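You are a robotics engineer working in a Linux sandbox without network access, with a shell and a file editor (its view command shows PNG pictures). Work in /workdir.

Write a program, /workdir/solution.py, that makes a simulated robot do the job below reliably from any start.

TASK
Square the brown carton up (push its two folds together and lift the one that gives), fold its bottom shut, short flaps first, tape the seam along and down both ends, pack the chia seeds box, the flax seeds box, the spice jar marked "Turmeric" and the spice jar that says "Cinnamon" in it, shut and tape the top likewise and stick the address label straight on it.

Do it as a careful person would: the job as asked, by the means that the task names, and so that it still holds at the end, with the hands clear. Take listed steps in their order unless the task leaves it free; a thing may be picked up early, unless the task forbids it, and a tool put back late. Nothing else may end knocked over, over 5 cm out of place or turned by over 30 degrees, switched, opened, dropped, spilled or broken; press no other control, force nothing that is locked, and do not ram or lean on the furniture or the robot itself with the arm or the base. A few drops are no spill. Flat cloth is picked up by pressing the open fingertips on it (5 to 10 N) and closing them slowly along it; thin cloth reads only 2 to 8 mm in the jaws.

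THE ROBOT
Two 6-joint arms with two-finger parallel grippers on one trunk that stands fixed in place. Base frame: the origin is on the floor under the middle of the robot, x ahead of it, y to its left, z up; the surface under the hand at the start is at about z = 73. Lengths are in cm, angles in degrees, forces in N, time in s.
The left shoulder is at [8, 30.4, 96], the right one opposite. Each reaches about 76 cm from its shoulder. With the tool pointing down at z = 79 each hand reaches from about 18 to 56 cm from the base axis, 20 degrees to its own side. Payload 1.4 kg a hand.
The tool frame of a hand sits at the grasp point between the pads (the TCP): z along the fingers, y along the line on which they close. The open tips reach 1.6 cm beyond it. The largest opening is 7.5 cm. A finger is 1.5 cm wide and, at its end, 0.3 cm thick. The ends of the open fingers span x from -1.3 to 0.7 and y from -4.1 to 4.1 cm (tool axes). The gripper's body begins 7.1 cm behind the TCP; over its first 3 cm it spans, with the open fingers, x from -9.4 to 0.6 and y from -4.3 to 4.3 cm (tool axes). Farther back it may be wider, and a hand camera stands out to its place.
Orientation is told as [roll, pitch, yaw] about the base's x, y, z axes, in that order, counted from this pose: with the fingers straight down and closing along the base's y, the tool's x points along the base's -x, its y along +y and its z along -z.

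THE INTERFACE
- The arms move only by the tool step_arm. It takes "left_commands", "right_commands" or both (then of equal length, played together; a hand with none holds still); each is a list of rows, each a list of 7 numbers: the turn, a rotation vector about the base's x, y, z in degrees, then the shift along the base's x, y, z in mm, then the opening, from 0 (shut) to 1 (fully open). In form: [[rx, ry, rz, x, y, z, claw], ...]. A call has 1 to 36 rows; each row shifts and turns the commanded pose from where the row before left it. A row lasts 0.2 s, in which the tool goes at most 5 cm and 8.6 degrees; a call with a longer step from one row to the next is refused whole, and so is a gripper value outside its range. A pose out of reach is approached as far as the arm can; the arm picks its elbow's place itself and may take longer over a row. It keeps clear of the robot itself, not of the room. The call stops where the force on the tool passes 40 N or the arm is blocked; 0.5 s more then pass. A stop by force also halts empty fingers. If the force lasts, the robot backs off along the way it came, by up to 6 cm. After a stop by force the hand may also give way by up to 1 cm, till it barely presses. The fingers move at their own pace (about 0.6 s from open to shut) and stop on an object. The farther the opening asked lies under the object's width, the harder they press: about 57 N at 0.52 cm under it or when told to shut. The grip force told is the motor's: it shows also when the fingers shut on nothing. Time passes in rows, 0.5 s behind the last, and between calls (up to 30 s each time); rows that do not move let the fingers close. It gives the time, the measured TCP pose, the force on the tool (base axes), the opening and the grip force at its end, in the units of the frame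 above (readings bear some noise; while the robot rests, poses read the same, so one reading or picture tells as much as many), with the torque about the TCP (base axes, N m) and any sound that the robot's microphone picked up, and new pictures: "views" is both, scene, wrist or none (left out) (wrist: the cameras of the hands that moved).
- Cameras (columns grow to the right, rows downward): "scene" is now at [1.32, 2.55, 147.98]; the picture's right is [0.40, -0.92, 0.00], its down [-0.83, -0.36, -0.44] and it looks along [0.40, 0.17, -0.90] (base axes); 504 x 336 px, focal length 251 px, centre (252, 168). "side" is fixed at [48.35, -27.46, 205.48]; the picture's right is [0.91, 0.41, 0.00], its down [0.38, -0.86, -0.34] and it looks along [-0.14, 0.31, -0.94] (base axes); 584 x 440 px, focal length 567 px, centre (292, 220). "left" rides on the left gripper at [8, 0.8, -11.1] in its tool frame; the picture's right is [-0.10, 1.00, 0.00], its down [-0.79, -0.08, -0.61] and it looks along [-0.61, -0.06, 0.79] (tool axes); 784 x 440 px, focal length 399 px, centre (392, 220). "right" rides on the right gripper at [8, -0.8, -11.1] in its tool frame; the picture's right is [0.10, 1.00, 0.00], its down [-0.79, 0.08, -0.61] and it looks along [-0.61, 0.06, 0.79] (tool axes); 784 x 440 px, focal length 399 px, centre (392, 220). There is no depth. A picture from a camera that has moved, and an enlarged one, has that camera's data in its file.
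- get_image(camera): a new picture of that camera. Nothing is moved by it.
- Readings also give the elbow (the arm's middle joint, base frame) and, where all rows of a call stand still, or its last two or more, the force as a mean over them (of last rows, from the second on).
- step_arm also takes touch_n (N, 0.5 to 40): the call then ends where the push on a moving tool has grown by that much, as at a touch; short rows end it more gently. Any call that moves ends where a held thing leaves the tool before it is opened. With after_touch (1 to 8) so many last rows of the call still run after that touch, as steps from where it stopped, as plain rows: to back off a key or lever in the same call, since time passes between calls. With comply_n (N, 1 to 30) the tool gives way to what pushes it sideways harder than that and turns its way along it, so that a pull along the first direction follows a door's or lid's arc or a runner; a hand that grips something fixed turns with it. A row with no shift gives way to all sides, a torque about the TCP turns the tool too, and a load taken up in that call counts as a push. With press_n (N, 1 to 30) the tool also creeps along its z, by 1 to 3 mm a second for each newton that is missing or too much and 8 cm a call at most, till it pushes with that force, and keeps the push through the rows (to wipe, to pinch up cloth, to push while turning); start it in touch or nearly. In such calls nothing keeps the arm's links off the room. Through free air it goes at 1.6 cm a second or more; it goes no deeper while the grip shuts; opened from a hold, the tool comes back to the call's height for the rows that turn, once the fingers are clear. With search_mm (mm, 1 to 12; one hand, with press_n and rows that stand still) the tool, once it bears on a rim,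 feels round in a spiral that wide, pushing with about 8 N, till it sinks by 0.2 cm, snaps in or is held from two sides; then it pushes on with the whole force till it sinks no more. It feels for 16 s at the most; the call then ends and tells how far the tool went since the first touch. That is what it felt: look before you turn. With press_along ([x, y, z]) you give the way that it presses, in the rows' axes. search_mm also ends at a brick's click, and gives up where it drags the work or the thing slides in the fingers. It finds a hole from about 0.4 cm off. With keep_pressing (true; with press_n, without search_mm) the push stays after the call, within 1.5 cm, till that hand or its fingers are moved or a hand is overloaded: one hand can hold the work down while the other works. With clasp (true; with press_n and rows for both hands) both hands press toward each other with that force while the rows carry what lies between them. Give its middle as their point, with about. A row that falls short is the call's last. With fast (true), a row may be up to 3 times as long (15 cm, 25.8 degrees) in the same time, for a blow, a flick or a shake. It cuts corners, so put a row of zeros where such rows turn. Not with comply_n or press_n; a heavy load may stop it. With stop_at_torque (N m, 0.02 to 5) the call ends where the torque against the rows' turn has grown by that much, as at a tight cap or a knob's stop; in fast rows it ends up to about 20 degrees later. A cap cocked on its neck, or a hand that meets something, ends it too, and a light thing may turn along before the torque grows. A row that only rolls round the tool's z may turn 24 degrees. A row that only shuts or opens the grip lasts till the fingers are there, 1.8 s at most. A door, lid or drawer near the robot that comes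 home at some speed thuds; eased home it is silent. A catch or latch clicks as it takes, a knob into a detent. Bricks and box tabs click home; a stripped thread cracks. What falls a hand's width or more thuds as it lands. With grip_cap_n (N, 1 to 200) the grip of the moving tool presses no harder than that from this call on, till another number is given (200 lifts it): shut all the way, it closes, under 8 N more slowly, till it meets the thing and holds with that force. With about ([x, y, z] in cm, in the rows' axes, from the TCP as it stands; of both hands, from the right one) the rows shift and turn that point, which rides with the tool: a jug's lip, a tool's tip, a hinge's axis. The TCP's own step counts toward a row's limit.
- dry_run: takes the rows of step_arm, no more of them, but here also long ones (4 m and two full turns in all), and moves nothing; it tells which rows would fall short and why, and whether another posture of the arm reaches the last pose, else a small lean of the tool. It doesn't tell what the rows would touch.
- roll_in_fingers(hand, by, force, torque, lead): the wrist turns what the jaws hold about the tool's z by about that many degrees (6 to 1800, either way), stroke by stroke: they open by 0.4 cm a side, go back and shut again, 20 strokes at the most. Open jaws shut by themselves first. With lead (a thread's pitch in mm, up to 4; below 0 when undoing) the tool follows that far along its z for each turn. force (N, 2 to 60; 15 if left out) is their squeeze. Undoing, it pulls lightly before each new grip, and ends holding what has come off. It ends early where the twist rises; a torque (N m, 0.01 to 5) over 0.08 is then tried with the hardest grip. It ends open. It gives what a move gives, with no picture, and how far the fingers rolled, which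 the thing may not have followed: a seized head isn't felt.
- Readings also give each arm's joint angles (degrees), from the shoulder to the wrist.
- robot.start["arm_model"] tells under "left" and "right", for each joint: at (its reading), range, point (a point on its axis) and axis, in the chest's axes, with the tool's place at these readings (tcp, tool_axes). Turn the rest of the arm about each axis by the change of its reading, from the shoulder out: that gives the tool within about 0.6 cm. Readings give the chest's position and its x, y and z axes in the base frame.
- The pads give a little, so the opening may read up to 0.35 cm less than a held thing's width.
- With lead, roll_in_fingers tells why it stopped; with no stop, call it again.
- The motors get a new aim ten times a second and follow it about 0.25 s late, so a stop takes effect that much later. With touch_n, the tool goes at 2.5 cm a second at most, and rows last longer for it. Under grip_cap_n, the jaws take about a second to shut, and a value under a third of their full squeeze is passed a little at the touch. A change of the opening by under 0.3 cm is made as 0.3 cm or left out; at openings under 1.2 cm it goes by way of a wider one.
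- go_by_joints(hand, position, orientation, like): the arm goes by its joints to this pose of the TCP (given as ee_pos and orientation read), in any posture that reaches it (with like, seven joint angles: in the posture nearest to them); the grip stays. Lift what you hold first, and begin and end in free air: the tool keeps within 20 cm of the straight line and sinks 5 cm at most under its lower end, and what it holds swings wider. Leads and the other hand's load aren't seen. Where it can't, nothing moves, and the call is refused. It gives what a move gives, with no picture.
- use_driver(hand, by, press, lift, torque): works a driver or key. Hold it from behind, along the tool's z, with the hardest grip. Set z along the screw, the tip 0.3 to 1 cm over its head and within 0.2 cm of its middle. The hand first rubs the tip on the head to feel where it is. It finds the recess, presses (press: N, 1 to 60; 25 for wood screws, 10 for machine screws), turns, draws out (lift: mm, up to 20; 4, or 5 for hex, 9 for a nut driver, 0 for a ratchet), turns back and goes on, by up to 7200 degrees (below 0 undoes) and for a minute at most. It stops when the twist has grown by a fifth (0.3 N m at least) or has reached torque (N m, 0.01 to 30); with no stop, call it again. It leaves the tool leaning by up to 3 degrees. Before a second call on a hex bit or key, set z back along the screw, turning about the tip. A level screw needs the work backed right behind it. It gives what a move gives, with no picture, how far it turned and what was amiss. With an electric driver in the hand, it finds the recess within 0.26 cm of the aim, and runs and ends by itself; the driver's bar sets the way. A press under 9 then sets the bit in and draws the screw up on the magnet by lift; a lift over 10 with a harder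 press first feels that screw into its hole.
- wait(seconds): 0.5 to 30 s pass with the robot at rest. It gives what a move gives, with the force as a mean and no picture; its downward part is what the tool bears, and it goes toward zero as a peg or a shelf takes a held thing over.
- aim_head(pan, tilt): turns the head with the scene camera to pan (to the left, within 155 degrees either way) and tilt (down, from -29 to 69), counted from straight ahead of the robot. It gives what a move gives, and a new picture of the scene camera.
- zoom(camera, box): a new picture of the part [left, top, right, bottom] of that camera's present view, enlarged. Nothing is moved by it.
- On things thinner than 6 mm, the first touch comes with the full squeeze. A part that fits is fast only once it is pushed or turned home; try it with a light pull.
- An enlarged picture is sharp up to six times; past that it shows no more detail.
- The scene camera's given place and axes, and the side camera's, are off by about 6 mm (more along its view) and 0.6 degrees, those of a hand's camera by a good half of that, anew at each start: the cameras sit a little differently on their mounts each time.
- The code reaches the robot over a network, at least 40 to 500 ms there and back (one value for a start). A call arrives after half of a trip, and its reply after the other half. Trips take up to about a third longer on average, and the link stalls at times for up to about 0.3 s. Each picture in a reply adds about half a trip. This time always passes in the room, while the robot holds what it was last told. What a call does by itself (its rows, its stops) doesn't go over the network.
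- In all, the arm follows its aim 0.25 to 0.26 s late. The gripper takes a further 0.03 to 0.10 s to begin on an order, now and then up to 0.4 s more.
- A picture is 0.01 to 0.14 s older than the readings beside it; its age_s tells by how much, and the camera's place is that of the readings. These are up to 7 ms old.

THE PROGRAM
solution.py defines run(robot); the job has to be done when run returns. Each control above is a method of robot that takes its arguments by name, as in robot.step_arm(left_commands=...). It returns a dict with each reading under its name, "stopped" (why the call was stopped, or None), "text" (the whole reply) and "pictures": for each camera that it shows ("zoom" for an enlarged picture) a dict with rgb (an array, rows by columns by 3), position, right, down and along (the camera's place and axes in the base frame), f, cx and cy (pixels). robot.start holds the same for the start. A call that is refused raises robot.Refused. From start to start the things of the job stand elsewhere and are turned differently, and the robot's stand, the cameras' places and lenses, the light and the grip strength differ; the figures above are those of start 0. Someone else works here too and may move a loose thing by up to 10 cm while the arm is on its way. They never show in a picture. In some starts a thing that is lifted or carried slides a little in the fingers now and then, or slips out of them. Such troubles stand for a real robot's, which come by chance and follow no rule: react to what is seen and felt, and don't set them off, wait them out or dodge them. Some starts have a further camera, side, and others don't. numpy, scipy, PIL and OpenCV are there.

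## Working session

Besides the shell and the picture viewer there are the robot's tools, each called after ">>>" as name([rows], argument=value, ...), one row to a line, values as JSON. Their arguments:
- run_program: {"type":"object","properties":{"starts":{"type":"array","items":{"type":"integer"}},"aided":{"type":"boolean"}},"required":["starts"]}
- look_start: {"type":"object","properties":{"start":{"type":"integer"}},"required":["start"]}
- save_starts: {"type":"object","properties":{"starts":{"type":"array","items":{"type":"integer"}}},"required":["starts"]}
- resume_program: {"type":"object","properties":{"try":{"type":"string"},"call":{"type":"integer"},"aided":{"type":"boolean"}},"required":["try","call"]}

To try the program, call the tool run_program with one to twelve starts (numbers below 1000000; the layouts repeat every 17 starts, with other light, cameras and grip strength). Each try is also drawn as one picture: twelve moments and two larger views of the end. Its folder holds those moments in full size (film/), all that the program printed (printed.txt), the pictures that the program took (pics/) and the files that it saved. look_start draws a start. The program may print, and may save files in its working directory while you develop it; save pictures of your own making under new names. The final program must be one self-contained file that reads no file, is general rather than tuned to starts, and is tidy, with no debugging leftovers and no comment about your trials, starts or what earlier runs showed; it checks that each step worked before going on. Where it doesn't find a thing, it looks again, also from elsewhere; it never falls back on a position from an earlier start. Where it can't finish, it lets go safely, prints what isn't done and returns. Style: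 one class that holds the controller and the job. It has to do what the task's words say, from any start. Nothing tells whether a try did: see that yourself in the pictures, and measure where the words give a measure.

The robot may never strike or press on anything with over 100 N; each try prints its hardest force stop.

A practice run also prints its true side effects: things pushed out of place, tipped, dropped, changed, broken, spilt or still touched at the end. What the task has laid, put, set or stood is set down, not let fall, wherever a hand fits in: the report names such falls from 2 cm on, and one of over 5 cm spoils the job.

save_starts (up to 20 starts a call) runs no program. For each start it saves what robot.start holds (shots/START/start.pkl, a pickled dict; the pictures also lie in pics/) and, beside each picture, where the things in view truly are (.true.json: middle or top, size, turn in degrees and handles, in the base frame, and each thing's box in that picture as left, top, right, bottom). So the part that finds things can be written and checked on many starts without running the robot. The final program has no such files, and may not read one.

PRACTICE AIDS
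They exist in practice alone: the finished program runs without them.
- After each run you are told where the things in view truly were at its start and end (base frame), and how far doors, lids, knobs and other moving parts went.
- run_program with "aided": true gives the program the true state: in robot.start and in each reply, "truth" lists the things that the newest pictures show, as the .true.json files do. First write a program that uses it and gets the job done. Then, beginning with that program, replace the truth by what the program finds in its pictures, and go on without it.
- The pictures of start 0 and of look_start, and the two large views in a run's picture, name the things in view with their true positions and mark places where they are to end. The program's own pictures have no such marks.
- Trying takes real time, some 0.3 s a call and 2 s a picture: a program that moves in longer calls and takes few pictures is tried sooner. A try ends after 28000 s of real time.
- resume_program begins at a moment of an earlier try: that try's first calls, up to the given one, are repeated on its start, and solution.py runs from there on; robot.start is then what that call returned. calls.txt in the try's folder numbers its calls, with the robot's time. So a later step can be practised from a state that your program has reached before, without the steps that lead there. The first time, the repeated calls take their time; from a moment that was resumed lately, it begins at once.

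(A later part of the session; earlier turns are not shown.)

```bash
cd /workdir && cat src/c_control.py
```

```text
class CartonPacker:
    """Controls the two arms and does the job."""

    def __init__(self, robot):
        self.robot = robot
        self.reading = robot.start
        self.random = np.random.default_rng(0)
        self.heard = ''
        self.whim = 0  # how far choices may stray from the best, so that a second try differs from the first
        # What the calibration finds: the joints' offsets and give under load, and how bases and cameras sit.
        self.errors = {hand: np.zeros(10) for hand in SIDE}
        self.base_error = {hand: np.eye(4) for hand in SIDE}
        self.mount_error = {hand: np.eye(4) for hand in SIDE}
        self.head_error = np.eye(4)
        self.head = None
        # What each arm was last told: as the controller knows it, and as pose and wrench in the room.
        self.told = {hand: self.read_pose(hand) for hand in SIDE}
        self.aim = {hand: (self.hand_pose(hand), np.zeros(6)) for hand in SIDE}
        self.opening = {hand: self.reading[hand + '_gripper_width'] for hand in SIDE}
        self.load = {hand: None for hand in SIDE}
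        # Obstacles by name, each a list of boxes.
        self.solids = {
            'table': [box(np.eye(4), (10, -120, 50), (150, 120, TABLE))],
            'robot': [box(np.eye(4), (-30, -43, 80), (17.3, 43, 89.5)), box(np.eye(4), (-14, -5, 88), (0, 5, 145)),
                      box(np.eye(4), (-14, -11, 139), (7, 11, 160))],
            'room': [box(np.eye(4), (-30, 68, 50), (150, 120, 200)), box(np.eye(4), (80, -120, 50), (150, 120, 200))],
            'unknown': [box(np.eye(4), (10, -120, 50), (150, 120, 83)), box(np.eye(4), (62, -12, 50), (99, 60, 105))]}
        self.carton = None
        self.things = {}
        self.wood = None
        self.table_edge = None
        self.gun_home = self.gun_rest = None
        self.label_plan = None
        self.packed = {}

    # ------------------------------------------------------------ readings and kinematics

    def call(self, name, **arguments):
        reply = getattr(self.robot, name)(**arguments)
        if 'left_ee_pos' in reply:
            self.reading = reply
        self.heard += ''.join(line for line in reply['text'].splitlines() if line.startswith('heard'))
        return reply

    def read_pose(self, hand):
        rotation = Rotation.from_euler('xyz', self.reading[hand + '_orientation'], degrees=True).as_matrix()
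        return pose(rotation @ DOWN, self.reading[hand + '_ee_pos'])

    @staticmethod
    def joint_error(hand, angles, errors):
        return errors[:6] + np.r_[0, errors[6:10], 0] * own_weight(hand, angles)

    def hand_angles(self, hand):
        angles = inverse(hand, self.read_pose(hand))[0]
        return angles + self.joint_error(hand, angles, self.errors[hand])

    def pose_at(self, hand, angles):
        return self.base_error[hand] @ forward(hand, angles)[0]

    def hand_pose(self, hand):
        """Where the hand truly is."""
        return self.pose_at(hand, self.hand_angles(hand))

    def fingertip(self, hand):
        return apply(self.hand_pose(hand), TIP * Z)

    def width(self, hand):
        return self.reading[hand + '_gripper_width']

    def solve(self, hand, frames):
        """True joint angles for poses, and their margin to the limits and to full stretch in degrees."""
        angles, slack = inverse(hand, np.linalg.inv(self.base_error[hand]) @ frames)
        read = angles - self.errors[hand][:6]
        margin = np.minimum(read - LOWER - (0, 0, 0, 0, 6, 0), UPPER - (0, 0, 0, 0, 6, 0) - read).min(-1)
        return angles, np.minimum(margin, 8 * slack)

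    def aimed_angles(self, hand):
        return self.solve(hand, self.aim[hand][0])[0]

    # ------------------------------------------------------------ keeping clear

    def balls(self, hand, angles=None, opening=None):
        angles = self.aimed_angles(hand) if angles is None else angles
        opening = self.opening[hand] if opening is None else opening
        load = self.load[hand]['balls'] if self.load[hand] else np.zeros((0, 4))
        centres, radii = arm_balls(hand, angles, opening, load)
        return apply(self.base_error[hand], centres), radii

    def obstacles(self, without=()):
        solids = dict(self.solids)
        if self.carton and 'carton' not in without:
            solids.update({name: [panel] for name, panel in carton_panels(self.carton).items()})
            solids['packed'] = [goods_solid(name in JARS, self.carton['frame'] @ place) for name, place in self.packed.items()]
        return [solid for name, group in solids.items() if name not in without for solid in group]

    def clearance(self, hand, angles, obstacles, opening=None, tips=0, other=None):
        """The room around an arm in each posture; so many balls from each fingertip up do not count.

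        other holds the other arm's balls, as it stands if left out; () leaves that arm out.
        """
        centres, radii = self.balls(hand, angles, opening)
        centres, radii = centres[..., 2 * tips:, :], radii[2 * tips:]
        room = np.full(centres.shape[:-2], 9.)
        flat = centres.reshape(-1, 3)
        low, high = flat.min(0) - 9, flat.max(0) + 9
        for solid in obstacles:
            extent = corners(solid).reshape(-1, 3)
            if (extent.max(0) > low).all() and (extent.min(0) < high).all():
                room = np.minimum(room, (box_distance(centres[..., :-2, :], solid) - radii[:-2]).min(-1))
        other = self.along(OTHER[hand], self.aim[OTHER[hand]][0]) if other is None else other
        own = (centres[..., -4:, :], radii[-4:] - .5)
        pairs = [(centres[..., :-13, :], radii[:-13], *own)] + ([(centres, widened(radii), *other)] if other else [])
        for mine, my_radii, theirs, their_radii in pairs:
            square = ((mine**2).sum(-1)[..., :, None] + (theirs**2).sum(-1)[..., None, :]
                      - 2 * mine @ np.swapaxes(theirs, -1, -2))
            gaps = np.sqrt(np.maximum(square, 0)) - my_radii[:, None] - their_radii
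            room = np.minimum(room, gaps.min((-1, -2)) - .5)
        return room

    def rate(self, hand, candidates, obstacles, **options):
        """How comfortably the arm passes each row of poses: below 0 it cannot, 1 is ample."""
        angles, margin = self.solve(hand, candidates)
        jump = abs(np.diff(angles, axis=1)).max((1, 2), initial=0)
        rating = np.minimum(np.minimum((margin.min(1) - 1) / 8, (100 - jump) / 20), 1.)
        hopeful = np.flatnonzero(rating > -.5)
        for part in np.array_split(hopeful, len(hopeful) * candidates.shape[1] // 1500 + 1):
            if len(part):
                room = self.clearance(hand, angles[part], obstacles, **options).min(1)
                rating[part] = np.minimum(rating[part], room / 1.2)
        return rating

    def permitted(self, ways):
        """Whether the controller, which has its own measure of the robot's bulk, would let hands follow ways."""
        rows, lead_in, length = {}, 8, max(map(len, ways.values()))
        for hand, way in ways.items():
            frames = self.commands(hand, [with_wrench(waypoint) for waypoint in (*way, *[way[-1]] * (length - len(way)))])
            approach = forward(hand, np.linspace(*inverse(hand, np.array([self.told[hand], frames[0]]))[0], lead_in))[0]
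            rows[hand + '_commands'] = [[*row, .5] for row in steps_between(np.concatenate([approach, frames])).tolist()]
        short = re.findall(r'fall short: row ([\d, ]+)', self.call('dry_run', **rows)['text'])
        return all(int(numbers.split()[-1]) < lead_in for numbers in short)

    def best(self, what, rating, cost=0, ways_of=None):
        """The index of the best of the rated ways to do something; ways_of gives the hands' ways for a dry run."""
        merit, rating = rating - cost + self.whim * self.random.uniform(size=len(rating)), rating.copy()
        for _ in range(40):
            if rating.max() <= -.15:
                break
            index = int(np.argmax(np.where(rating > min(.2, rating.max() - .05), merit, -np.inf)))
            if ways_of is None or self.permitted(ways_of(index)):
                return index
            rating[index] = -1
        raise Trouble('found no way to ' + what)

    def best_plan(self, what, plans):
        return plans[self.best(what, *np.array([(plan['rating'], plan['cost']) for plan in plans]).T)]

    def choose(self, what, hand, candidates, obstacles, cost=0, ways_of=None, **options):
        return candidates[self.best(what, self.rate(hand, candidates, obstacles, **options), cost, ways_of)]

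    def along(self, hand, frames, opening=None):
        """An arm's balls at each of some poses."""
        centres, radii = self.balls(hand, self.solve(hand, frames)[0], opening)
        return centres, widened(radii)

    def plan(self, hand, start, goal, obstacles):
        """Joint angles at the corners of a free way (two trees of postures grown towards each other)."""
        weights = np.array([.7, .7, .6, .4, .35, .25])
        ends = np.array([start, goal])
        end_room = self.clearance(hand, ends, obstacles) - .25

        def free(a, b):
            steps = int(np.linalg.norm((b - a) * weights) / 1.2) + 2
            way = a + (b - a) * np.linspace(0, 1, steps)[:, None]
            from_ends = np.linalg.norm((way[:, None] - ends) * weights, axis=-1)
            needed = np.minimum((end_room + .12 * np.maximum(from_ends - 2, 0)).min(1), 2.5)
            return (self.clearance(hand, way, obstacles) >= needed).all()

        way = [start, goal] if free(start, goal) else None
        trees = [[[start]], [[goal]]]
        low, high = LOWER + self.errors[hand][:6] + 8, UPPER + self.errors[hand][:6] - 8
        for attempt in range(1500):
            if way:
                break
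            grown, met = trees[attempt % 2], trees[1 - attempt % 2]
            spread = self.random.uniform(8, 50)
            wish = start + (goal - start) * self.random.uniform() + self.random.normal(0, spread, 6) + (0, -10, 0, 0, 0, 0)
            wish = np.clip(wish, low + (0, 0, 15, 0, 8, 0), high - (0, 0, 0, 0, 8, 0))
            branch = min(grown, key=lambda b: np.linalg.norm((b[-1] - wish) * weights))
            wish = branch[-1] + (wish - branch[-1]) * min(1, 35 / np.linalg.norm((wish - branch[-1]) * weights))
            if free(branch[-1], wish):
                grown.append(branch + [wish])
                for twig in sorted(met, key=lambda b: np.linalg.norm((b[-1] - wish) * weights))[:2]:
                    if free(wish, twig[-1]):
                        way = (grown[-1] + twig[::-1])[::-1 if attempt % 2 else 1]
                        break
        if not way:
            raise Trouble(f'found no free way for the {hand} arm')
        for _ in range(12 if len(way) > 2 else 0):
            a, b = np.sort(self.random.uniform(-.5, len(way) - .5, 2)).clip(0, len(way) - 1)
            first, last = (way[int(t)] + (way[math.ceil(t)] - way[int(t)]) * (t % 1) for t in (a, b))
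            if math.ceil(b) - int(a) > 1 and free(first, last):
                way = way[:math.ceil(a)] + [first, last] + way[int(b) + 1:]
        return way

    # ------------------------------------------------------------ moving

    def follow(self, ways, step=2., hold=1, openings=None, **options):
        """Leads hands through waypoints, each a pose or (pose, wrench that the hand exerts about its TCP).

        The joints are soft, so a wrench is made by aiming each joint as far beyond its place as it will give.
        """
        traces = {hand: [self.aim[hand]] for hand in ways}
        for waypoints in zip(*ways.values()):
            legs, count = {}, 1
            for hand, waypoint in zip(ways, waypoints):
                first, pushed = traces[hand][-1]
                last, push = with_wrench(waypoint)
                turned, moved = between(first, last), last[:3, 3] - first[:3, 3]
                legs[hand] = first, pushed, turned, moved, push - pushed
                effort = np.linalg.norm((push - pushed) * (1, 1, 1, .05, .05, .05))
                count = max(count, math.ceil(np.linalg.norm(moved) / step + effort / 2.5 - 1e-6),
                            math.ceil(np.linalg.norm(turned) / min(7, 3 + 2 * step) + effort / 5 - 1e-6))
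            for hand, (first, pushed, turned, moved, more) in legs.items():
                traces[hand] += [(pose(spin(turned * t) @ first[:3, :3], first[:3, 3] + moved * t), pushed + more * t)
                                 for t in np.arange(1, count + 1) / count]
        self.opening.update(openings or {})
        targets = {hand: self.commands(hand, trace[1:] + trace[-1:] * hold) for hand, trace in traces.items()}
        reply = self.send(targets, options)
        self.aim.update({hand: trace[-1] for hand, trace in traces.items()})
        return reply

    def commands(self, hand, trace):
        """The poses to tell the controller so that the hand takes the poses and exerts the wrenches."""
        frames, wrenches = np.array([t[0] for t in trace]), np.array([t[1] for t in trace])
        angles, margin = self.solve(hand, frames)
        if margin.min() < -10:
            raise Trouble(f'the {hand} arm cannot reach that far')
        if self.load[hand]:
            lift = self.load[hand]['weight'] * Z
            wrenches[:, :3] += lift
            wrenches[:, 3:] += np.cross(frames[:, :3, :3] @ self.load[hand]['centre'], lift)
        angles = angles + joint_torques(hand, angles, wrenches) / STIFFNESS \
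            - self.joint_error(hand, angles, self.errors[hand])
        return forward(hand, np.clip(angles, LOWER + (.5, .5, 16, .5, 2, .5), UPPER - (.5, .5, .5, .5, 2, .5)))[0]

    def send(self, targets, options):
        """Turns the poses into rows and plays them."""
        moves = {hand: steps_between(np.array([self.told[hand], *frames])) for hand, frames in targets.items()}
        splits = np.max([np.maximum(np.linalg.norm(move[:, :3], axis=1) / 8.4, np.linalg.norm(move[:, 3:], axis=1) / 49)
                         for move in moves.values()], 0).astype(int) + 1
        rows = {hand: [[*row, min(1., self.opening[hand] / FULL_OPENING)]
                       for row in np.repeat(move / splits[:, None], splits, 0).round(5).tolist()]
                for hand, move in moves.items()}
        total = int(splits.sum())
        for part in np.array_split(np.arange(total), math.ceil(total / 36)):
            reply = self.call('step_arm', **{hand + '_commands': rows[hand][part[0]:part[-1] + 1] for hand in rows},
                              **options)
            if reply['stopped'] or 'out of reach' in reply['text']:
                for hand in rows:
                    self.stay(hand)
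                raise Trouble('an arm was stopped: ' + str(reply['stopped'] or 'out of reach'))
        self.told.update({hand: frames[-1] for hand, frames in targets.items()})
        return reply

    def stay(self, hand):
        """Tells a stopped arm to stay where it is, so that its aim is known again."""
        self.told[hand], self.aim[hand] = self.read_pose(hand), (self.hand_pose(hand), np.zeros(6))
        with contextlib.suppress(self.robot.Refused):
            self.call('go_by_joints', hand=hand, position=self.reading[hand + '_ee_pos'],
                      orientation=self.reading[hand + '_orientation'], like=self.reading[hand + '_joint angles'])

    def move(self, hand, *waypoints, opening=None, **options):
        return self.follow({hand: waypoints}, openings=None if opening is None else {hand: opening}, **options)

    def grip(self, hand, opening, hold=3, **options):
        return self.move(hand, self.aim[hand], opening=opening, hold=hold, **options)

    def steer(self, hand, frames, step=1.):
        """Leads a hand through poses, the first in free air, and makes up at each for its lag. Returns that correction."""
        correction = np.eye(4)
        for frame, limit in zip(frames, itertools.chain([3], itertools.repeat(1.4))):
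            self.move(hand, frame @ correction, step=step, hold=2)
            lag = np.linalg.inv(self.hand_pose(hand)) @ frame
            self.note('steer', frame[:3, :3] @ lag[:3, 3], between(self.hand_pose(hand), frame))
            if np.linalg.norm(apply(lag, TIP * Z) - TIP * Z) > limit:
                raise Trouble(f'something is in the way of the {hand} hand')
            correction = correction @ lag
        return correction

    def travel(self, hand, goal, opening=None, without=(), **options):
        """Takes a hand to a pose round all that is in its way."""
        if opening is not None and abs(opening - self.opening[hand]) > .05:
            self.grip(hand, opening, hold=1)
        angles = self.solve(hand, goal)[0]
        way = self.plan(hand, self.aimed_angles(hand), angles, self.obstacles(without))
        frames = []
        for a, b in zip(way, way[1:]):
            fine = self.pose_at(hand, a + (b - a) * np.linspace(0, 1, 12)[:, None])
            count = max(np.linalg.norm(np.diff(fine[:, :3, 3], axis=0), axis=1).sum() / 3.4,
                        np.linalg.norm(between(fine[:-1], fine[1:]), axis=1).sum() / 6, abs(b - a).max() / 7)
            if count > .01:
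                speeds = np.r_[.5, np.ones(math.ceil(count) - 1), .5]
                frames += list(self.pose_at(hand, a + (b - a) * (np.cumsum(speeds) / speeds.sum())[:, None]))
        return self.move(hand, *frames, goal, step=4.5, **options)

    def park(self, *hands):
        for hand in hands or SIDE:
            goal = standing(20, 55 * SIDE[hand], 60 * SIDE[hand], 100) @ pose(DOWN)
            if not np.allclose(goal, self.aim[hand][0], atol=.01):
                self.travel(hand, goal, hold=0)
```

```bash
cd /workdir && cat src/i_fold.py; ls runs/083_start81 runs/083_start81/film; cat lg
```

```text
    # ------------------------------------------------------------ folding the flaps

    def with_flaps(self, angles, *walls):
        """The carton's states with these upper flaps at each of the angles."""
        chosen = np.isin(range(4), walls)
        return [dict(self.carton, upper=np.where(chosen, angle, self.carton['upper'])) for angle in angles]

    def fold_short_flaps(self, limit):
        """Pushes both short flaps in at once, so that the pushes cancel, as far as the limit allows."""
        first = self.carton['upper'][[RIGHT, LEFT]].min()
        pushed = np.linspace(first, limit, 10)
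        angles = np.r_[first - 25, first - 25, pushed, np.linspace(limit, .55 * limit, 4)[1:], .55 * limit]
        lifts = np.r_[5, np.zeros(len(angles) - 2), 7]
        panels = moving_panels(self.with_flaps(np.maximum(angles, first), RIGHT, LEFT))
        lean, slant, roll = grid([20, 28, 35, 45], [-.1, .15, .35], [0, 30, -30, 60, -60, 90, -90, 180])
        ways, pushes, other = {}, {}, ()
        for hand, wall in ('left', LEFT), ('right', RIGHT):
            flaps = flap_frame(self.carton, wall, angles)
            inwards = wall_frames(self.carton)[wall][:3, 1]
            along = np.outer(sin(lean), inwards) - np.outer(cos(lean), Z) + np.outer(slant, self.carton['frame'][:3, 1])
            tips = apply(flaps, (0, -.7, 5.3)) + np.outer(lifts, Z)
            grips = tool(along, -inwards, np.zeros(3)) @ turn(Z, roll)
            ways[hand] = self.choose('fold the short flaps', hand, shift(tips) @ grips[:, None],
                                     self.obstacles(['carton']) + list(panels.values()),
                                     abs(lean - 35) / 40 + abs(slant - .15) + abs(sin(roll)) / 2, opening=0, tips=8, other=other)
            other = self.along(hand, ways[hand], 0)
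            forces = 4.5 * np.minimum((pushed - first) / 20, 1)[:, None] * flaps[2:12, :3, 1]
            pushes[hand] = [pushing(frame, force) for frame, force in zip(ways[hand][2:], forces)]
        for hand, way in ways.items():
            self.travel(hand, way[0], 0, hold=0)
        self.confirm_carton()
        self.follow({hand: way[1:2] for hand, way in ways.items()}, step=1.5)
        self.follow(pushes, step=.8)
        self.call('wait', seconds=8)
        self.follow({hand: way[12:] for hand, way in ways.items()}, step=1.5)
        self.carton, = self.with_flaps([.63 * limit], RIGHT, LEFT)

    def hold_short_flaps(self):
        """Presses both short flaps down with the open right fingers, on the near side of the seam. Returns the way out."""
        across, lean, side = grid([-1.6, -2.2, -2.8], [10, 16, 22, 28], [1, -1])
        grips = tool(np.outer(sin(lean), Y) - np.outer(cos(lean), Z), np.outer(side, Y), np.outer(across, Y))
        ways = carton_top(self.carton) @ shift(np.outer([9, 4, 2, -.6], Z)) @ grips[:, None]
        panels = carton_panels(self.with_flaps([120], RIGHT, LEFT)[0])
        way = self.choose('hold the short flaps', 'right', ways, self.obstacles(['carton']) + list(panels.values()),
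                          abs(across + 2.8) + abs(lean - 22) / 20, opening=FULL_OPENING, tips=2, other=())
        self.park('left')
        self.travel('right', way[0], FULL_OPENING, hold=0)
        self.move('right', way[1], way[2], pushing(way[3], -7 * Z), step=.8, hold=2)
        self.carton, = self.with_flaps([92], RIGHT, LEFT)
        return way[2::-1]

    def turn_flap(self, hand, wall, ways, rating, cost, gap, torque):
        """Pinches a flap and turns it about its crease, on which the hand presses; it is held a while to take the bend."""
        crease = flap_frame(self.carton, wall, 0)

        def turns(way):
            at = apply(np.linalg.inv(way[2]) @ crease, apply(np.linalg.inv(crease), way[2][:3, 3])[0] * X)
            return [pushing(frame, -down * Z, at, -share * torque * crease[:3, 0])
                    for frame, down, share in zip(way[2:], [6] * 6 + [3, 0], [0] + [1] * 5 + [.4, 0])]

        way = ways[self.best('fold a flap', rating, cost, lambda k: {hand: [*ways[k], *turns(ways[k])]})]
        self.take_flap(hand, way, gap)
        self.move(hand, *turns(way)[:6])
        self.call('wait', seconds=6)
        self.move(hand, *turns(way)[6:])
        self.leave_flap(hand, way)

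    def tuck_short_flap(self, wall):
        """Bends a short flap in between the long ones, where it keeps the open tube from shearing."""
        states = self.with_flaps(np.r_[np.linspace(self.carton['upper'][wall], 52, 6), 42, 30], wall)
        ways, rating, along, depth, lean = self.flap_grips('right', wall, states, 3.2)
        self.turn_flap('right', wall, ways, rating, abs(along) / 20 + depth / 5 + abs(lean) / 200, 3.2, 24)
        self.carton = states[-1]

    def fold_long_flap(self, wall):
        """Takes a long flap by its left end and turns it down."""
        first = self.carton['upper'][wall]
        gap = 3.2 if first < 20 else 2.4
        states = [dict(state, upper=np.maximum(state['upper'], (-90, 105, -90, 105)))
                  for state in self.with_flaps(np.r_[np.linspace(first, 75, 6), 60, 45], wall)]
        ways, rating, along, depth, lean = self.flap_grips('left', wall, states, gap, brush=.3)
        rating = np.where((abs(along) > 5) & (along * lean < 0), rating, -1)
        self.turn_flap('left', wall, ways, rating, abs(abs(lean) - 62) / 60 + depth / 4 - abs(along) / 10, gap, 35)
        self.carton, = self.with_flaps([42], wall)

    def shut_short_flaps(self):
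        """Folds both short flaps until they stay bent in far enough for the long ones to go over them."""
        for _ in range(7):
            if self.carton['upper'][[RIGHT, LEFT]].min() > 48:
                return
            if abs(wrap(yaw_of(self.carton['frame']) + 87, 180)) > 22:
                self.place_carton(*self.free_place(*FOLDING_PLACE))
            self.face_carton(-90)
            upright = [wall for wall in (RIGHT, LEFT) if self.carton['upper'][wall] < 16]
            if upright and self.carton['lower'].min() < 80:
                self.tuck_short_flap(upright[0])
            else:
                self.fold_short_flaps(102)
            self.check_carton(flaps=(3, 12, 3, 12))
        raise Trouble('the short flaps do not stay in')

    def shut_long_flaps(self):
        """Turns the carton for taping and folds the long flaps over the short ones."""
        for _ in range(7):
            self.place_carton(*self.free_place(*TAPING_PLACE))
            near, right, far, left = self.carton['upper']
            if min(near, far) > 28 and near + far > 68:
                return
            if min(right, left) < 72 and max(near, far) < 20:
                way_out = self.hold_short_flaps()
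                self.fold_long_flap(FAR)
                self.move('right', *way_out)
            else:
                self.fold_long_flap(NEAR if near < far else FAR)
            self.check_carton(flaps=(5, 6, 5, 6))
        raise Trouble('the long flaps do not stay in')
runs/083_start81:
calls.txt
end.pkl
film
film.png
log.txt
pics
printed.txt
solution.py
st_0065_00looktablover.pkl

runs/083_start81/film:
00_0s.png
01_27s.png
02_47s.png
03_79s.png
04_115s.png
05_156s.png
06_202s.png
07_260s.png
08_310s.png
09_368s.png
10_447s.png
11_541s.png
#!/bin/bash
# lg run_start from_pattern lines : compact log
sed -n "/$2/,\$p" /workdir/runs/$1/log.txt | grep -v "^   roll\|^   confirm\|^   overlap\|^   check\|^   width\|^   down" | sed 's/; the commanded pose.*//; s/"left joints allow.*//; s/\.\]/]/g; s/\. / /g; s/  */ /g' | cut -c1-${4:-190} | head -${3:-30}
```

```bash
cd /workdir && for s in 81 80 68; do echo == $s; ./lg 083_start$s "square" 60 170 | tail -32; done
```

```text
== 81
[129] in ['square_up', 'align_carton', 'park', 'travel', 'move', 'follow', 'send', 'send']
 TROUBLE an arm was stopped: stopped in row 16 (left hand): the held thing left the tool
 SEARCH q=0.37 at [85.3 26.6 84.3] yaw -159.2 skew 86 up [90 90 -7 90] [147] C=[-1.8, 90.4, 11.4] yaw -65.0 tilt 92
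 TROUBLE lost sight of the carton
 SEARCH q=0.37 at [85.3 26.6 84.3] yaw -159.2 skew 86 up [90 90 -9 90] [168] C=[-1.8, 90.4, 11.4] yaw -65.0 tilt 92
 TROUBLE lost sight of the carton
 SEARCH q=0.34 at [85.3 26.6 84.3] yaw -159.3 skew 86 up [90 90 90 90] [185] C=[-1.8, 90.4, 11.4] yaw -65.0 tilt 92
 TROUBLE lost sight of the carton
 SEARCH q=0.35 at [85.3 26.6 84.3] yaw -159.2 skew 86 up [90 90 90 90] [204] C=[-1.8, 90.4, 11.4] yaw -65.0 tilt 92
 TROUBLE lost sight of the carton
Gave up: lost sight of the carton Not done: square the carton up, stand the carton bottom up, fold the short bottom flaps, fold the long bottom flaps, tape the bottom, ti
== 80
== 68
[173] in ['square_up', 'align_carton', 'lead_carton', 'take_flap', 'confirm_carton', 'confirm']
 TROUBLE the carton is no longer where it was
 SEARCH q=0.72 at [53.5 41.3 79.8] yaw -87.3 skew 85 up [ 0 0 -0 0] [187] C=[55.2, 44.0, 86.1] yaw 113.0 tilt 177 rightW=68
 TROUBLE lost sight of the carton
 SEARCH q=0.73 at [53.5 41.3 79.8] yaw -86.9 skew 85 up [ 0 0 -0 0] [201] C=[55.2, 44.0, 86.1] yaw 113.0 tilt 177 rightW=68
 TROUBLE lost sight of the carton
 SEARCH q=0.72 at [53.5 41.2 79.8] yaw -87.2 skew 85 up [ 0 0 -0 0] [215] C=[55.2, 44.0, 86.1] yaw 113.0 tilt 177 rightW=68
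 TROUBLE lost sight of the carton
 SEARCH q=0.72 at [53.5 41.2 79.8] yaw -87.0 skew 85 up [0 0 0 0] [229] C=[55.2, 44.0, 86.1] yaw 113.0 tilt 177 rightW=68
 TROUBLE lost sight of the carton
Gave up: lost sight of the carton Not done: square the carton up, stand the carton bottom up, fold the short bottom flaps, fold the long bottom flaps, tape the bottom, ti
```

```bash
cd /workdir && cat src/f_survey.py; cat src/j_tape.py
```

```text
    # ------------------------------------------------------------ finding things

    def take_tone_of_wood(self, picture):
        image = top_view(picture, table_grid((24, -70), (72, 45), .5, TABLE))
        self.wood = np.nanmedian(image[abs(image[..., 1] - np.nanpercentile(image[..., 1], 30)) < .06], 0)

    def find_furniture(self, picture):
        """The trays, the table's near edge and the card that stands behind the goods."""
        points = table_grid((16, -80), (80, 60), .5, TABLE + .3)
        image = top_view(picture, points)
        paleness = self.paleness(image)
        wooden = cv2.morphologyEx((abs(paleness) < .35).astype(np.uint8), cv2.MORPH_OPEN, np.ones((3, 3)))
        self.table_edge = np.median(points[wooden.argmax(0), 0, 0][abs(points[0, :, 1] + 18) < 20])
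        on_table = np.isfinite(paleness) & (points[..., 0] > self.table_edge)
        places = best_places(np.where(on_table, (abs(paleness - .1) > .45) - .5, -.3), points, TRAY_SIZE, 6, 1.5)
        fits = [fit_model([picture], tray_model, place, (1.5, 1.5, 4)) for place in places if 25 < place[0] < 64]
        self.solids['trays'] = []
        for side in (1, -1):
            values, quality = max((fit for fit in fits if side * (fit[0][1] + 18) > 0), key=lambda f: f[1], default=(0, 0))
            if quality < .25:
                raise Trouble('did not find the trays')
            self.solids['trays'] += tray_model(values)[1]
        off_trays = np.min([box_distance(points, tray) for tray in self.solids['trays']], 0) > 1
        bright = (paleness > .7) & (image[..., 0] > self.wood[0] - .1) & off_trays & (abs(points[..., 1] - 12) < 18)
        bright = cv2.morphologyEx((bright & (points[..., 0] > 50)).astype(np.uint8), cv2.MORPH_OPEN, np.ones((3, 3)))
        foot = points[bright.argmax(0), np.arange(bright.shape[1])][bright.any(0)]
        self.solids['card'] = []
        if len(foot) > 20:
            half = len(foot) // 2
            steps = foot[half:2 * half] - foot[:half]
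            slope = np.median(steps[:, 0] / steps[:, 1])
            frame = standing(np.median(foot[:, 0] - slope * foot[:, 1]), 0, -math.degrees(math.atan(slope)))
            self.solids['card'] = [box(frame, (-.5, foot[0, 1] - 3, 0), (25, 50, 30))]

    def find_flat_carton(self, picture):
        self.take_tone_of_wood(picture)
        points = table_grid((18, -60), (76, 20), .4, TABLE + .8)
        paleness = self.paleness(top_view(picture, points))
        evidence = np.where(paleness > .65, -.1, paleness.clip(-.2, .4))
        guesses = [(x - WIDTH / 2 * cos(yaw - half_turn), y - WIDTH / 2 * sin(yaw - half_turn), yaw - half_turn)
                   for x, y, yaw in best_places(evidence, points, (LENGTH + WIDTH, HEIGHT + 2 * FLAP), 2)
                   for half_turn in (0, 180)]
        values, quality = fit_best([picture], lambda v: outline(carton_solids(lying_carton(*v, 2))), guesses,
                                   (1, 1, 4), keep=2)
        if quality < .2:
            raise Trouble('did not find the carton')
        self.carton = lying_carton(*values, 2)

    def find_gun(self, picture):
        points = table_grid((18, -80), (76, -20), .4, GUN_LEVEL)
        orange = (self.paleness(top_view(picture, points)) < -.6).astype(np.float32)
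        (x, y, _), = best_places(orange, points, (11, 11), 1, yaws=[0])
        guesses = [(*(x, y) - apply(turn(Z, yaw), ROLL)[:2], yaw) for yaw in range(-60, 61, 12)]
        values, quality = fit_best([picture], lying_gun_model, guesses, (1.5, 1.5, 5))
        if quality < .35:
            raise Trouble('did not find the tape gun')
        self.things['tape gun'] = values
        self.solids['tape gun'] = gun_solids(standing(*values, GUN_LEVEL))

    def floor_at(self, x, y):
        """The level on which things stand at these places."""
        points = np.stack(np.broadcast_arrays(x, y, TRAY_FLOOR), -1)
        return np.where(box_distance(points.reshape(-1, 3), self.solids['trays'][0]) < 0, TRAY_FLOOR, TABLE).reshape(np.shape(x))

    def place_of(self, name):
        """A frame in the middle of a thing's foot."""
        x, y, yaw = self.things[name]
        return standing(x, y, yaw, self.floor_at(x, y))

    def model_of(self, name, near):
        floor = self.floor_at(*near[:2])
        return lambda values: THINGS[name][2](values, floor)

    def note_thing(self, name, values):
        self.things[name] = values
        self.solids[name] = (self.model_of(name, values)(values)[1] if name == 'label'
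                             else [goods_solid(name in JARS, self.place_of(name))])

    def find_thing(self, name, picture):
        """Looks for one of the goods, or for the label, on and around their tray."""
        level, tone, model, yaws = THINGS[name]
        tray = self.solids['trays'][0]
        middle = tray[0][:2, 3]
        points = table_grid(middle - 28, middle + 28, .5, level)
        off_tray = box_distance(points * (1, 1, 0) + TABLE * Z, tray)
        image = cv2.GaussianBlur(top_view(picture, points), (0, 0), 1.4)
        image -= np.median(image[(off_tray < .1) & (abs(self.paleness(image) - 1) < .3)], 0)
        points, image = points[off_tray < 6], image[off_tray < 6]
        washed_out = np.outer([1, .8, .6], tone)[:, None]
        likeness = -.5 * np.nan_to_num(np.linalg.norm((image - washed_out) * (.4, 1, 2), axis=-1).min(0), nan=1)
        others = [solid for other in (*THINGS, 'card') if other != name for solid in self.solids.get(other, [])]
        for solid in others:
            likeness[box_distance(points - Z, solid) < 1] = -1
        points, likeness = points[likeness > -.3], likeness[likeness > -.3]
        if not len(points):
            raise Trouble('did not find the ' + name)
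        scores = np.array([scan(picture, model, np.r_[middle, yaw], points - (*middle, level)) for yaw in yaws]) + likeness
        found = []
        for _ in range(4):
            k, i = np.unravel_index(scores.argmax(), scores.shape)
            scores[abs(wrap(np.subtract(yaws, yaws[k]), len(yaws) * 15))[:, None] + 20 * np.linalg.norm(points - points[i], axis=1) < 45] = -9
            values, quality = fit_model([dict(picture, solids=others)], self.model_of(name, points[i]),
                                        (*points[i, :2], yaws[k]), (.6, .6, 8), (.3, .15, .08))
            found.append((quality + likeness[i], values))
        quality, values = max(found, key=lambda fit: fit[0])
        if quality < .1:
            raise Trouble('did not find the ' + name)
        self.note_thing(name, values)

    def survey(self):
        """Looks the table over, calibrates cameras and arms, and finds everything."""
        self.head = self.call('aim_head', pan=-5, tilt=63)['pictures']['scene']
        self.park()
        reference = self.overview()
        self.search(self.find_flat_carton, reference, WORK_SPOT)
        views = self.hand_views('left', WORK_SPOT) + self.hand_views('right', WORK_SPOT)
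        self.calibrate(reference, views)
        self.find_all(seen_from(reference, camera_pose(reference) @ self.head_error))
        self.solids['unknown'] = []
        self.calibrate(reference, views, self.touch_table('left') + self.touch_table('right'))
        self.find_all(self.overview())

    def find_all(self, picture):
        self.search(self.find_flat_carton, picture, WORK_SPOT)
        self.find_furniture(picture)
        self.search(self.find_gun, picture, self.solids['trays'][1][0][:3, 3])
        self.find_things(THINGS, picture)

    def find_things(self, names, picture):
        for name in names:
            self.search(lambda view: self.find_thing(name, view), picture, self.solids['trays'][0][0][:3, 3])

    def look(self, points, scale=3):
        """A picture of the points from the head that knows what hides them."""
        balls = [self.balls(hand, self.hand_angles(hand), self.width(hand)) for hand in SIDE]
        return dict(self.photo(points, scale), balls=tuple(np.concatenate(part) for part in zip(*balls)))

    def clear_view(self, points):
        """Takes the arms out of the head's sight of the points."""
        for hand in SIDE:
            centres, radii = self.balls(hand)
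            if hidden(self.head['position'], points, [], (centres, radii + 1.5)).any():
                self.park(hand)

    def for_carton(self, picture):
        """The picture with what else stands in it, and a likeness for each pixel: 1 for card or tape, -1 for the table."""
        others = [solid for name in (*THINGS, 'tape gun') for solid in self.solids[name]]
        image = cv2.GaussianBlur(tones(picture['rgb']), (0, 0), 1)
        likeness = np.interp(self.paleness(image), (-.8, -.55, -.4, .08, .2, .62, .8), (1, 0, -1, -1, 1, 1, -.1))
        likeness *= np.interp(image[..., 0] - np.median(image[..., 0]), (-1, -.5), (0, 1))
        likeness = cv2.morphologyEx(likeness.astype(np.float32), cv2.MORPH_OPEN, np.ones((4, 4)))
        off_table = box(np.eye(4), (10, -90, TABLE - .1), (self.table_edge + .5, 60, TABLE))
        return dict(picture, solids=others, likeness=likeness * uncovered(picture) * ~silhouette(picture, [off_table, *others]))

    @staticmethod
    def fit_carton(picture, carton, reach=2., turned=4., skew=3., flaps=0.):
        """Corrects a state's pose, skew and upper flaps, which may be off by so much. Returns how well it fits, and it."""
        def changed(values):
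            return dict(moved(carton, (*values[:2], 0), values[2]), skew=carton['skew'] + values[3],
                        upper=carton['upper'] + values[4:])

        def model(values):
            return outline(carton_solids(changed(values)))

        steps = np.arange(-2 * reach, 2 * reach + .1, .6)
        offsets = np.column_stack(grid(steps, steps, [0]))
        guesses = []
        for yaw in np.linspace(-2, 2, 2 * int(turned / 2) + 1) * turned:
            scores = scan(picture, model, np.r_[0, 0, yaw, np.zeros(5)], offsets)
            guess = np.r_[offsets[scores.argmax(), :2], yaw, np.zeros(5)]
            guesses.append((scores.max() + overlap(picture, model(guess)[1]) / 2, guess))
        guesses = [guess for _, guess in sorted(guesses, key=lambda guess: -guess[0])[:3]] + [np.zeros(8)]
        spread = np.r_[.8, .8, 3, skew, np.broadcast_to(0 if carton.get('taped') else flaps, 4)] + .01
        values, _ = fit_best([picture], model, guesses, spread, keep=2)
        doubt = 0
        for wall in () if carton.get('taped') else (uppermost(carton),) if lying(carton) else (NEAR, FAR):
            angle = flute_angle(picture, changed(values), wall)
            if angle is not None and (angle < -12 or not lying(carton)):
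                values[4 + wall], spread[4 + wall] = angle - carton['upper'][wall], .01
            elif not lying(carton) and changed(values)['upper'][wall] < 65:
                doubt += .08
        values, quality = fit_model([picture], model, values, spread / 8, (.08,))
        return quality + overlap(picture, model(values)[1]) - doubt, changed(values)

    def find_carton(self, *states):
        """Searches the table for the carton, which is in one of some states or in a variant of them."""
        self.park()
        picture = self.for_carton(self.look(corners(box(np.eye(4), (18, -46, TABLE), (72, 16, TABLE + 20)))))
        coarse, guesses = shrunk(picture, 3), []
        for state in itertools.chain(*map(variants, states)):
            state = moved(state, (WORK_SPOT - state['frame'][:3, 3]) * (1, 1, 0))
            state = moved(state, slide_over(coarse, carton_solids(state)))
            turns = [moved(state, yaw=yaw) for yaw in range(-90, 90, 10)]
            turns = [moved(turned, slide_over(coarse, carton_solids(turned))) for turned in turns]
            guesses += sorted(((overlap(coarse, carton_solids(turned)), turned) for turned in turns), key=lambda g: -g[0])[:2]
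        fits = [self.fit_carton(picture, guess, .6, 2.5, 7 * (guess['lower'].min() < 80),
                                12 * (guess['upper'] < 85) * (not lying(guess)))
                for _, guess in sorted(guesses, key=lambda guess: -guess[0])[:8]]
        quality, carton = max(fits, key=lambda fit: fit[0])
        self.note('SEARCH', quality, carton)
        if quality < .9:
            raise Trouble('lost sight of the carton')
        self.carton = carton

    def check_carton(self, *others, **spreads):
        """Measures the carton. If it is not as expected it is searched for, also in other states."""
        points = np.concatenate([corners(solid) for solid in carton_solids(self.carton)])
        self.clear_view(points)
        picture = self.for_carton(self.look(points + (points - points.mean(0)) * .25))
        quality, carton = self.fit_carton(picture, self.carton, **spreads)
        self.note('m', quality, carton)
        if quality > (1.25 if lying(carton) else 1.04):
            self.carton = carton
        else:
            self.find_carton(self.carton, *others)

    def confirm(self, name, solids, model):
        """Makes sure, with the hands already near, that a thing has not been moved. Returns the picture."""
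        picture = self.look(np.concatenate([corners(solid) for solid in solids]))
        picture['balls'] = picture['balls'][0], picture['balls'][1] + .3
        picture['solids'] = [solid for other in (*THINGS, 'tape gun') if other != name for solid in self.solids[other]]
        _, quality = fit_model([picture], lambda v: model(shift((*v, 0))), (0, 0), (.3, .3), (.18, .08))
        seen = edge_points(picture, model, np.eye(4), .08)[2]
        self.note('confirm', name, quality * (seen + 10) / (seen + 1e-9), int(seen))
        if seen > 60 and quality < .12 * seen / (seen + 10):
            raise Trouble(f'the {name} is no longer where it was')
        return picture

    def confirm_carton(self):
        def model(change):
            return outline(carton_solids(dict(self.carton, frame=change @ self.carton['frame'])))

        solids = carton_solids(self.carton)
        share = overlap(self.for_carton(self.confirm('carton', solids, model)), solids)
        self.note('overlap', share)
        if share < .35:
            raise Trouble('the carton is no longer where it was')

    # ------------------------------------------------------------ taping

    def roller_way(self, path):
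        """Waypoints for the gun. A row has the roller's place along the seam and over it, the tilt and the push."""
        along, over, tilt, push_along, push_up = np.array(path, float).T
        top, held = carton_top(self.carton), self.load['right']['frame']
        frames = (top @ shift(np.outer(along, X) + np.outer(over, Z)) @ turn(Y, tilt) @ pose(np.column_stack([-Z, X, -Y]))
                  @ shift(-ROLLER) @ np.linalg.inv(held))
        pushes = np.outer(push_along, top[:3, 0]) + np.outer(push_up, Z)
        return [pushing(frame, push, apply(held, ROLLER)) for frame, push in zip(frames, pushes)]

    def roller_place(self):
        """Where the roller is along the seam, across it and over it."""
        return apply(np.linalg.inv(carton_top(self.carton)) @ self.hand_pose('right') @ self.load['right']['frame'], ROLLER)

    def gun_sweep(self, way):
        """The balls that the right arm and the gun pass through on a way."""
        centres, radii = self.along('right', np.array([frame for frame, _ in way]))
        return centres.reshape(-1, 3), np.tile(radii, len(way))

    def hold_long_flaps(self, other):
        """Presses both long flaps shut with the left fingers near the seam's left end. Returns their pose."""
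        angles, openings = np.array([45, 60, 75, 90]), [7.5, 7.5, 6.8, 4.9, 3.8, 3.4]
        heights = np.r_[9, 6, 4.6 * cos(angles) + .1]
        lean, side = grid([35, 45, 55], [1, -1])
        grips = tool(np.outer(sin(lean), X) - np.outer(cos(lean), Z), -np.outer(side, X), np.zeros(3))
        aside = 3.2 * (sin(self.carton['upper'][NEAR]) - sin(self.carton['upper'][FAR]))
        tips = np.column_stack([np.full(6, -5), aside * np.array([1, 1, 1, .5, 0, 0]), heights])
        way = self.choose('hold the long flaps', 'left', carton_top(self.carton) @ shift(tips) @ grips[:, None],
                          self.obstacles(['carton']), abs(lean - 45) / 20, opening=np.array(openings), other=other)
        self.travel('left', way[0], FULL_OPENING, hold=0)
        self.move('left', way[1], step=1.2)
        for frame, angle, opening in zip(way[2:], angles, openings[2:]):
            self.move('left', pushing(frame, -16 * sin(angle) * Z), opening=opening)
        picture = self.look(corners(slab(carton_top(self.carton), (LENGTH, WIDTH), FLAP)))
        if any(flute_angle(picture, self.carton, wall) is not None for wall in (NEAR, FAR)):
            raise Trouble('the long flaps did not shut')
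        self.carton, = self.with_flaps([90], NEAR, FAR)
        return way[-1]

    def hold_edge(self, gun_way):
        """Moves the left fingertips from the seam to the far edge of the carton's top, and presses there. Returns their pose."""
        place, lean, heading, roll = grid([-6, -2, 2, 6], [30, 45, 58], [-90, -65, -40, -15, 10], [0, 45, -45, 90, -90, 180])
        ahead = np.column_stack([cos(heading), sin(heading), 0 * heading])
        grips = tool(ahead * sin(lean)[:, None] - np.outer(cos(lean), Z), -ahead, np.outer(place, X) + (WIDTH / 2 - .9) * Y)
        ways = carton_top(self.carton) @ shift([(0, 0, 3.5), (0, 0, .3)]) @ (grips @ turn(Z, roll))[:, None]
        cost = abs(lean - 30) / 40 + abs(place) / 15 + abs(sin(roll)) / 5
        above, down = self.choose('steady the carton', 'left', ways, self.obstacles(), cost,
                                  lambda k: {'left': [pushing(ways[k, 1], -16 * Z)] * len(gun_way) + [ways[k, 0]], 'right': gun_way},
                                  opening=0, tips=4, other=self.gun_sweep(gun_way))
        seam = self.aim['left'][0]
        self.move('left', seam, shift(3.5 * Z) @ seam)
        self.travel('left', above, 0, hold=0)
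        self.move('left', down, pushing(down, -16 * Z), step=1)
        return down

    def roll_tape(self, path, backing=None, **options):
        """Leads the roller along a path, against the left hand's hold if given. Returns what was heard."""
        ways = {'right': self.roller_way(path)}
        if backing is not None:
            along = carton_top(self.carton)[:3, 0]
            ways['left'] = [pushing(backing, -16 * Z - .7 * row[3] * along) for row in path]
        self.heard = ''
        self.follow(ways, **{'step': .6, 'hold': 2, **options})
        self.note('roll', self.roller_place(), self.heard.replace('heard:', '')[:24])
        if np.linalg.norm(self.roller_place()[::2] - path[-1][:2]) > 2.8:
            raise Trouble('the roller got stuck')
        return self.heard

    def tape_right_end(self, backing):
        """Rolls up the right end wall and over its edge. Returns where along the seam it has felt that wall."""
        end, on = ROLLER_END, ROLLER_RADIUS
        for low in -4.1, -3.3:
            self.roll_tape([(end + 2, low, 5, 0, 0)], step=1.5)
            sounds = self.roll_tape([(end, low, 5, 0, 0), (end, low, 5, -5, 0)], backing, hold=3)
            sounds += self.roll_tape([(end, -.4, 5, -5, 0)], backing)
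            wall = self.roller_place()[0]
            clear = max(wall, end) + .7
            self.roll_tape([(wall, -.4, 5, 0, 0), (clear, -.4, 5, 0, 0)], backing, step=.8)
            if 'rip' in sounds and 'snap' not in sounds:
                break
        for inside in wall - 2.7, wall - 4:
            self.roll_tape([(clear, 2, 5, 0, 0), (inside, 2, 5, 0, 0), (inside, on - .7, 5, 0, 0)], step=.8)
            if self.roller_place()[0] < wall - 2:
                break
        self.roll_tape([(inside - 1, on, 5, 0, -6)])
        if self.roller_place()[2] < .1:
            raise Trouble('the roller slipped off the edge')
        return wall

    def tape_seam(self):
        """Runs tape up the right end wall, along the seam and down the left end wall, and cuts it there."""
        end, on, low = ROLLER_END, ROLLER_RADIUS, -4.5
        start = [(end + 2, -4, 5, 0, 0), (end, -4, 5, -5, 0), (end + .7, 2, 5, 0, 0), (end - 3, on, 5, 0, -6)]
        along = [(1, on, 0, 0, -6), (-4, on, -20, 0, -6), (-7, on, -45, 0, -6), (-8.3, on, -58, 0, -5)]
        down = [(-end, -1.2, -58, 0, 0), (-end, -1.2, -58, 5, 0), (-end, low, -58, 5, 0)]
        cut = [(-end, low, tilt, 5, 0) for tilt in (-38, -31, -24, -17)]
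        away = [(-end - 3, low + 1, -38, 0, 0), (-end - 3, 4, -38, 0, 0)]

        def over(beyond):
            return [(-8.5, 1.6, -58, 0, 0), (beyond, 1.6, -58, 0, 0), (beyond, -1.2, -58, 0, 0)]

        self.travel('right', self.roller_way([(end + 5.5, -3, 5, 0, 0)])[0][0], hold=3)
        self.measure_gun()
        backing = self.hold_long_flaps(self.gun_sweep(self.roller_way(start + along[:1])))
        beyond = min(self.tape_right_end(backing) - 2 * end - .4, -end - .6)
        self.roll_tape(along[:1])
        backing = self.hold_edge(self.roller_way(along + over(beyond) + down + cut[:2] + away))
        self.roll_tape(along[1:], backing)
        for farther in 0, 1:
            self.roll_tape(over(beyond - farther)[farther:], backing)
            if self.roller_place()[2] < 0:
                break
        self.roll_tape(down[:2], backing, hold=3)
        self.roll_tape(down[2:], backing)
        for row in cut:
            if 'snap' in self.roll_tape([row], backing):
                break
        self.roll_tape([(*row[:3], 0, 0), *away], backing, step=1.5, hold=0)
        self.move('left', backing, shift(4 * Z) @ backing, hold=0)
        self.park('left')

    def is_taped(self):
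        """Whether the flaps lie shut and the seam and the end wall that the head sees show the colour of tape."""
        if self.carton['upper'][[NEAR, FAR]].min() < 78:
            return False
        top = carton_top(self.carton)
        self.clear_view(corners(slab(top, (LENGTH + 2, WIDTH), 0)))
        picture = self.look(corners(box(top, (-12, -8, -6), (12, 8, 0))), 4)

        def blueness(points):
            return tones(sample(picture['rgb'], project(picture, apply(top, points))[None])[0])[:, 1]

        def strip(across):
            return blueness(np.column_stack(grid(np.linspace(-8, 8, 17), across, [-.3])))

        def tail(across):
            return blueness(np.column_stack(grid([-LENGTH / 2 - BOARD], across, np.linspace(-1.2, -3.6, 5))))

        self.note('tape', np.array([np.median(part(across)) for part in (strip, tail) for across in ([-.8, .8], [-5, 5])]))
        return all(np.mean(part([-.8, .8]) < np.median(part([-5, 5])) - .3) > .7 for part in (strip, tail))

    def tape_shut(self):
        """Tapes the seam, lays the gun down and looks whether the tape holds the flaps."""
        if not self.is_taped():
            self.shut_long_flaps()
            self.fetch_gun()
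            self.tape_seam()
            self.lay_gun(self.gun_rest)
            self.check_carton(*self.with_flaps([42], NEAR, FAR), skew=0, flaps=(6, 0, 6, 0))
            if not self.is_taped():
                raise Trouble('the tape does not hold the seam')
        self.carton = dict(self.carton, upper=np.full(4, 90.), taped=True)
```

```bash
cd /workdir && for s in 81 80 68; do echo == $s; ./lg 083_start$s "." 200 170 | grep -v "^ *probe\|SEARCH q=0.[0-7]\|lost sight" | head -28; done
```

```text
== 81
 cal 0.04 [-0.32 0.36 0.34 0.24 0.02 -0.06] []
 cal 0.04 [-0.31 0.38 0.35 0.22 0 -0.03] [-0 0.01 0 0.01]
[65] 00looktablover t=163 real=209 cpu=32
 pinned -0.16 0.27
 m q=1.37 at [51.5 -7.6 79.8] yaw -91.4 skew 18 up [-0 0 -0 0] [97] C=[51.9, -7.2, 73.2] yaw -91.0 tilt 0
 m q=1.12 at [ 52.5 -13.2 79.8] yaw -86.6 skew 95 up [-0 0 0 0] [110] C=[52.8, -9.0, 73.2] yaw -87.0 tilt 0
 SEARCH q=1.36 at [52.3 -9.5 79.8] yaw -86.5 skew 78 up [-0 0 -0 0] [115] C=[52.8, -9.0, 73.2] yaw -87.0 tilt 0
[128] STOP [
 left now [-56.3, 14.6, 0.0, 85.4, 73.6, 92.4, 2.6] F [1.8, 2.5, -0.1]
[129] in ['square_up', 'align_carton', 'park', 'travel', 'move', 'follow', 'send', 'send']
 TROUBLE an arm was stopped: stopped in row 16 (left hand): the held thing left the tool
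== 80
 cal 0.06 [-0.13 0.27 0.22 -0.47 -0.62 0.14] []
 cal 0.06 [-0.07 0.17 0.16 -0.5 -0.65 0.19] [-0.02 0 0.03 -0.02]
[66] 00looktablover t=173 real=246 cpu=35
 pinned 0.06 0.17
 m q=1.38 at [50.1 -9.1 79.8] yaw -87.5 skew 19 up [ 0 -0 0 0] [116] C=[50.1, -8.9, 73.2] yaw -87.0 tilt 0
 m q=1.35 at [ 50.8 -10.3 79.8] yaw -84.0 skew 78 up [ 0 0 -0 0] [130] C=[50.8, -10.2, 73.2] yaw -84.0 tilt 0
 m q=1.36 at [ 51.8 -12 79.8] yaw -80.2 skew 88 up [ 0 -0 -0 0] [144] C=[51.9, -12.0, 73.2] yaw -80.0 tilt 0
[144] 01squaup t=476 real=549 cpu=50
 m q=-0.75 at [ 50 -19 79.8] yaw -89.4 skew 87 up [ 0 -0 -0 0] [159] C=[56.8, -0.4, 73.2] yaw -154.0 tilt 0
 SEARCH q=1.33 at [56.8 -0.3 79.8] yaw -153.8 skew 89 up [-0 -0 0 0] [164] C=[56.8, -0.4, 73.2] yaw -154.0 tilt 0
[176] STOP [
 left now [-44.2, 17.1, 0.0, 88.2, 63.8, 96.1, 11.4] F [-0.6, -0.9, -1.8]
[177] in ['set_upright', 'align_carton', 'park', 'travel', 'move', 'follow', 'send', 'send']
 TROUBLE an arm was stopped: stopped in row 12 (left hand): the held thing left the tool
[236] STOP [
 left now [-59.5, 9.1, 0.0, 84.6, 82.9, 88.7, -0.8] F [-0.6, 0.9, 0.3]
 TROUBLE an arm was stopped: stopped in row 4 (left hand): the held thing left the tool
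== 68
 cal 0.05 [-0.85 0.39 0.16 -0.12 -0.15 0.13] []
 cal 0.06 [-0.67 0.45 0.27 0.02 -0.3 0.21] [-0 -0.02 0.01 -0 ]
[69] 00looktablover t=166 real=222 cpu=33
 pinned 0.33 0.16
 m q=1.38 at [45.3 -4.9 79.8] yaw -87.6 skew 19 up [ 0 0 -0 0] [122] C=[45.2, -4.8, 73.2] yaw -88.0 tilt 0
 m q=1.38 at [46 -6.5 79.8] yaw -84.3 skew 81 up [ 0 0 -0 0] [135] C=[45.9, -6.4, 73.2] yaw -84.0 tilt 0
 m q=1.37 at [46.9 -8.2 79.8] yaw -80.4 skew 82 up [ 0 0 -0 0] [149] C=[46.7, -8.1, 73.2] yaw -81.0 tilt 0
 m q=-0.90 at [ 52.6 -21.5 79.8] yaw -88.4 skew 80 up [ 0 0 -0 0] [164] C=[55.7, 33.0, 86.2] yaw 42.0 tilt 109 backB=-2
 SEARCH q=0.92 at [59.1 38.7 79.8] yaw -78.7 skew 96 up [0 0 0 0] [169] C=[55.7, 33.0, 86.2] yaw 42.0 tilt 109 backB=-2
[173] in ['square_up', 'align_carton', 'lead_carton', 'take_flap', 'confirm_carton', 'confirm']
 TROUBLE the carton is no longer where it was
```

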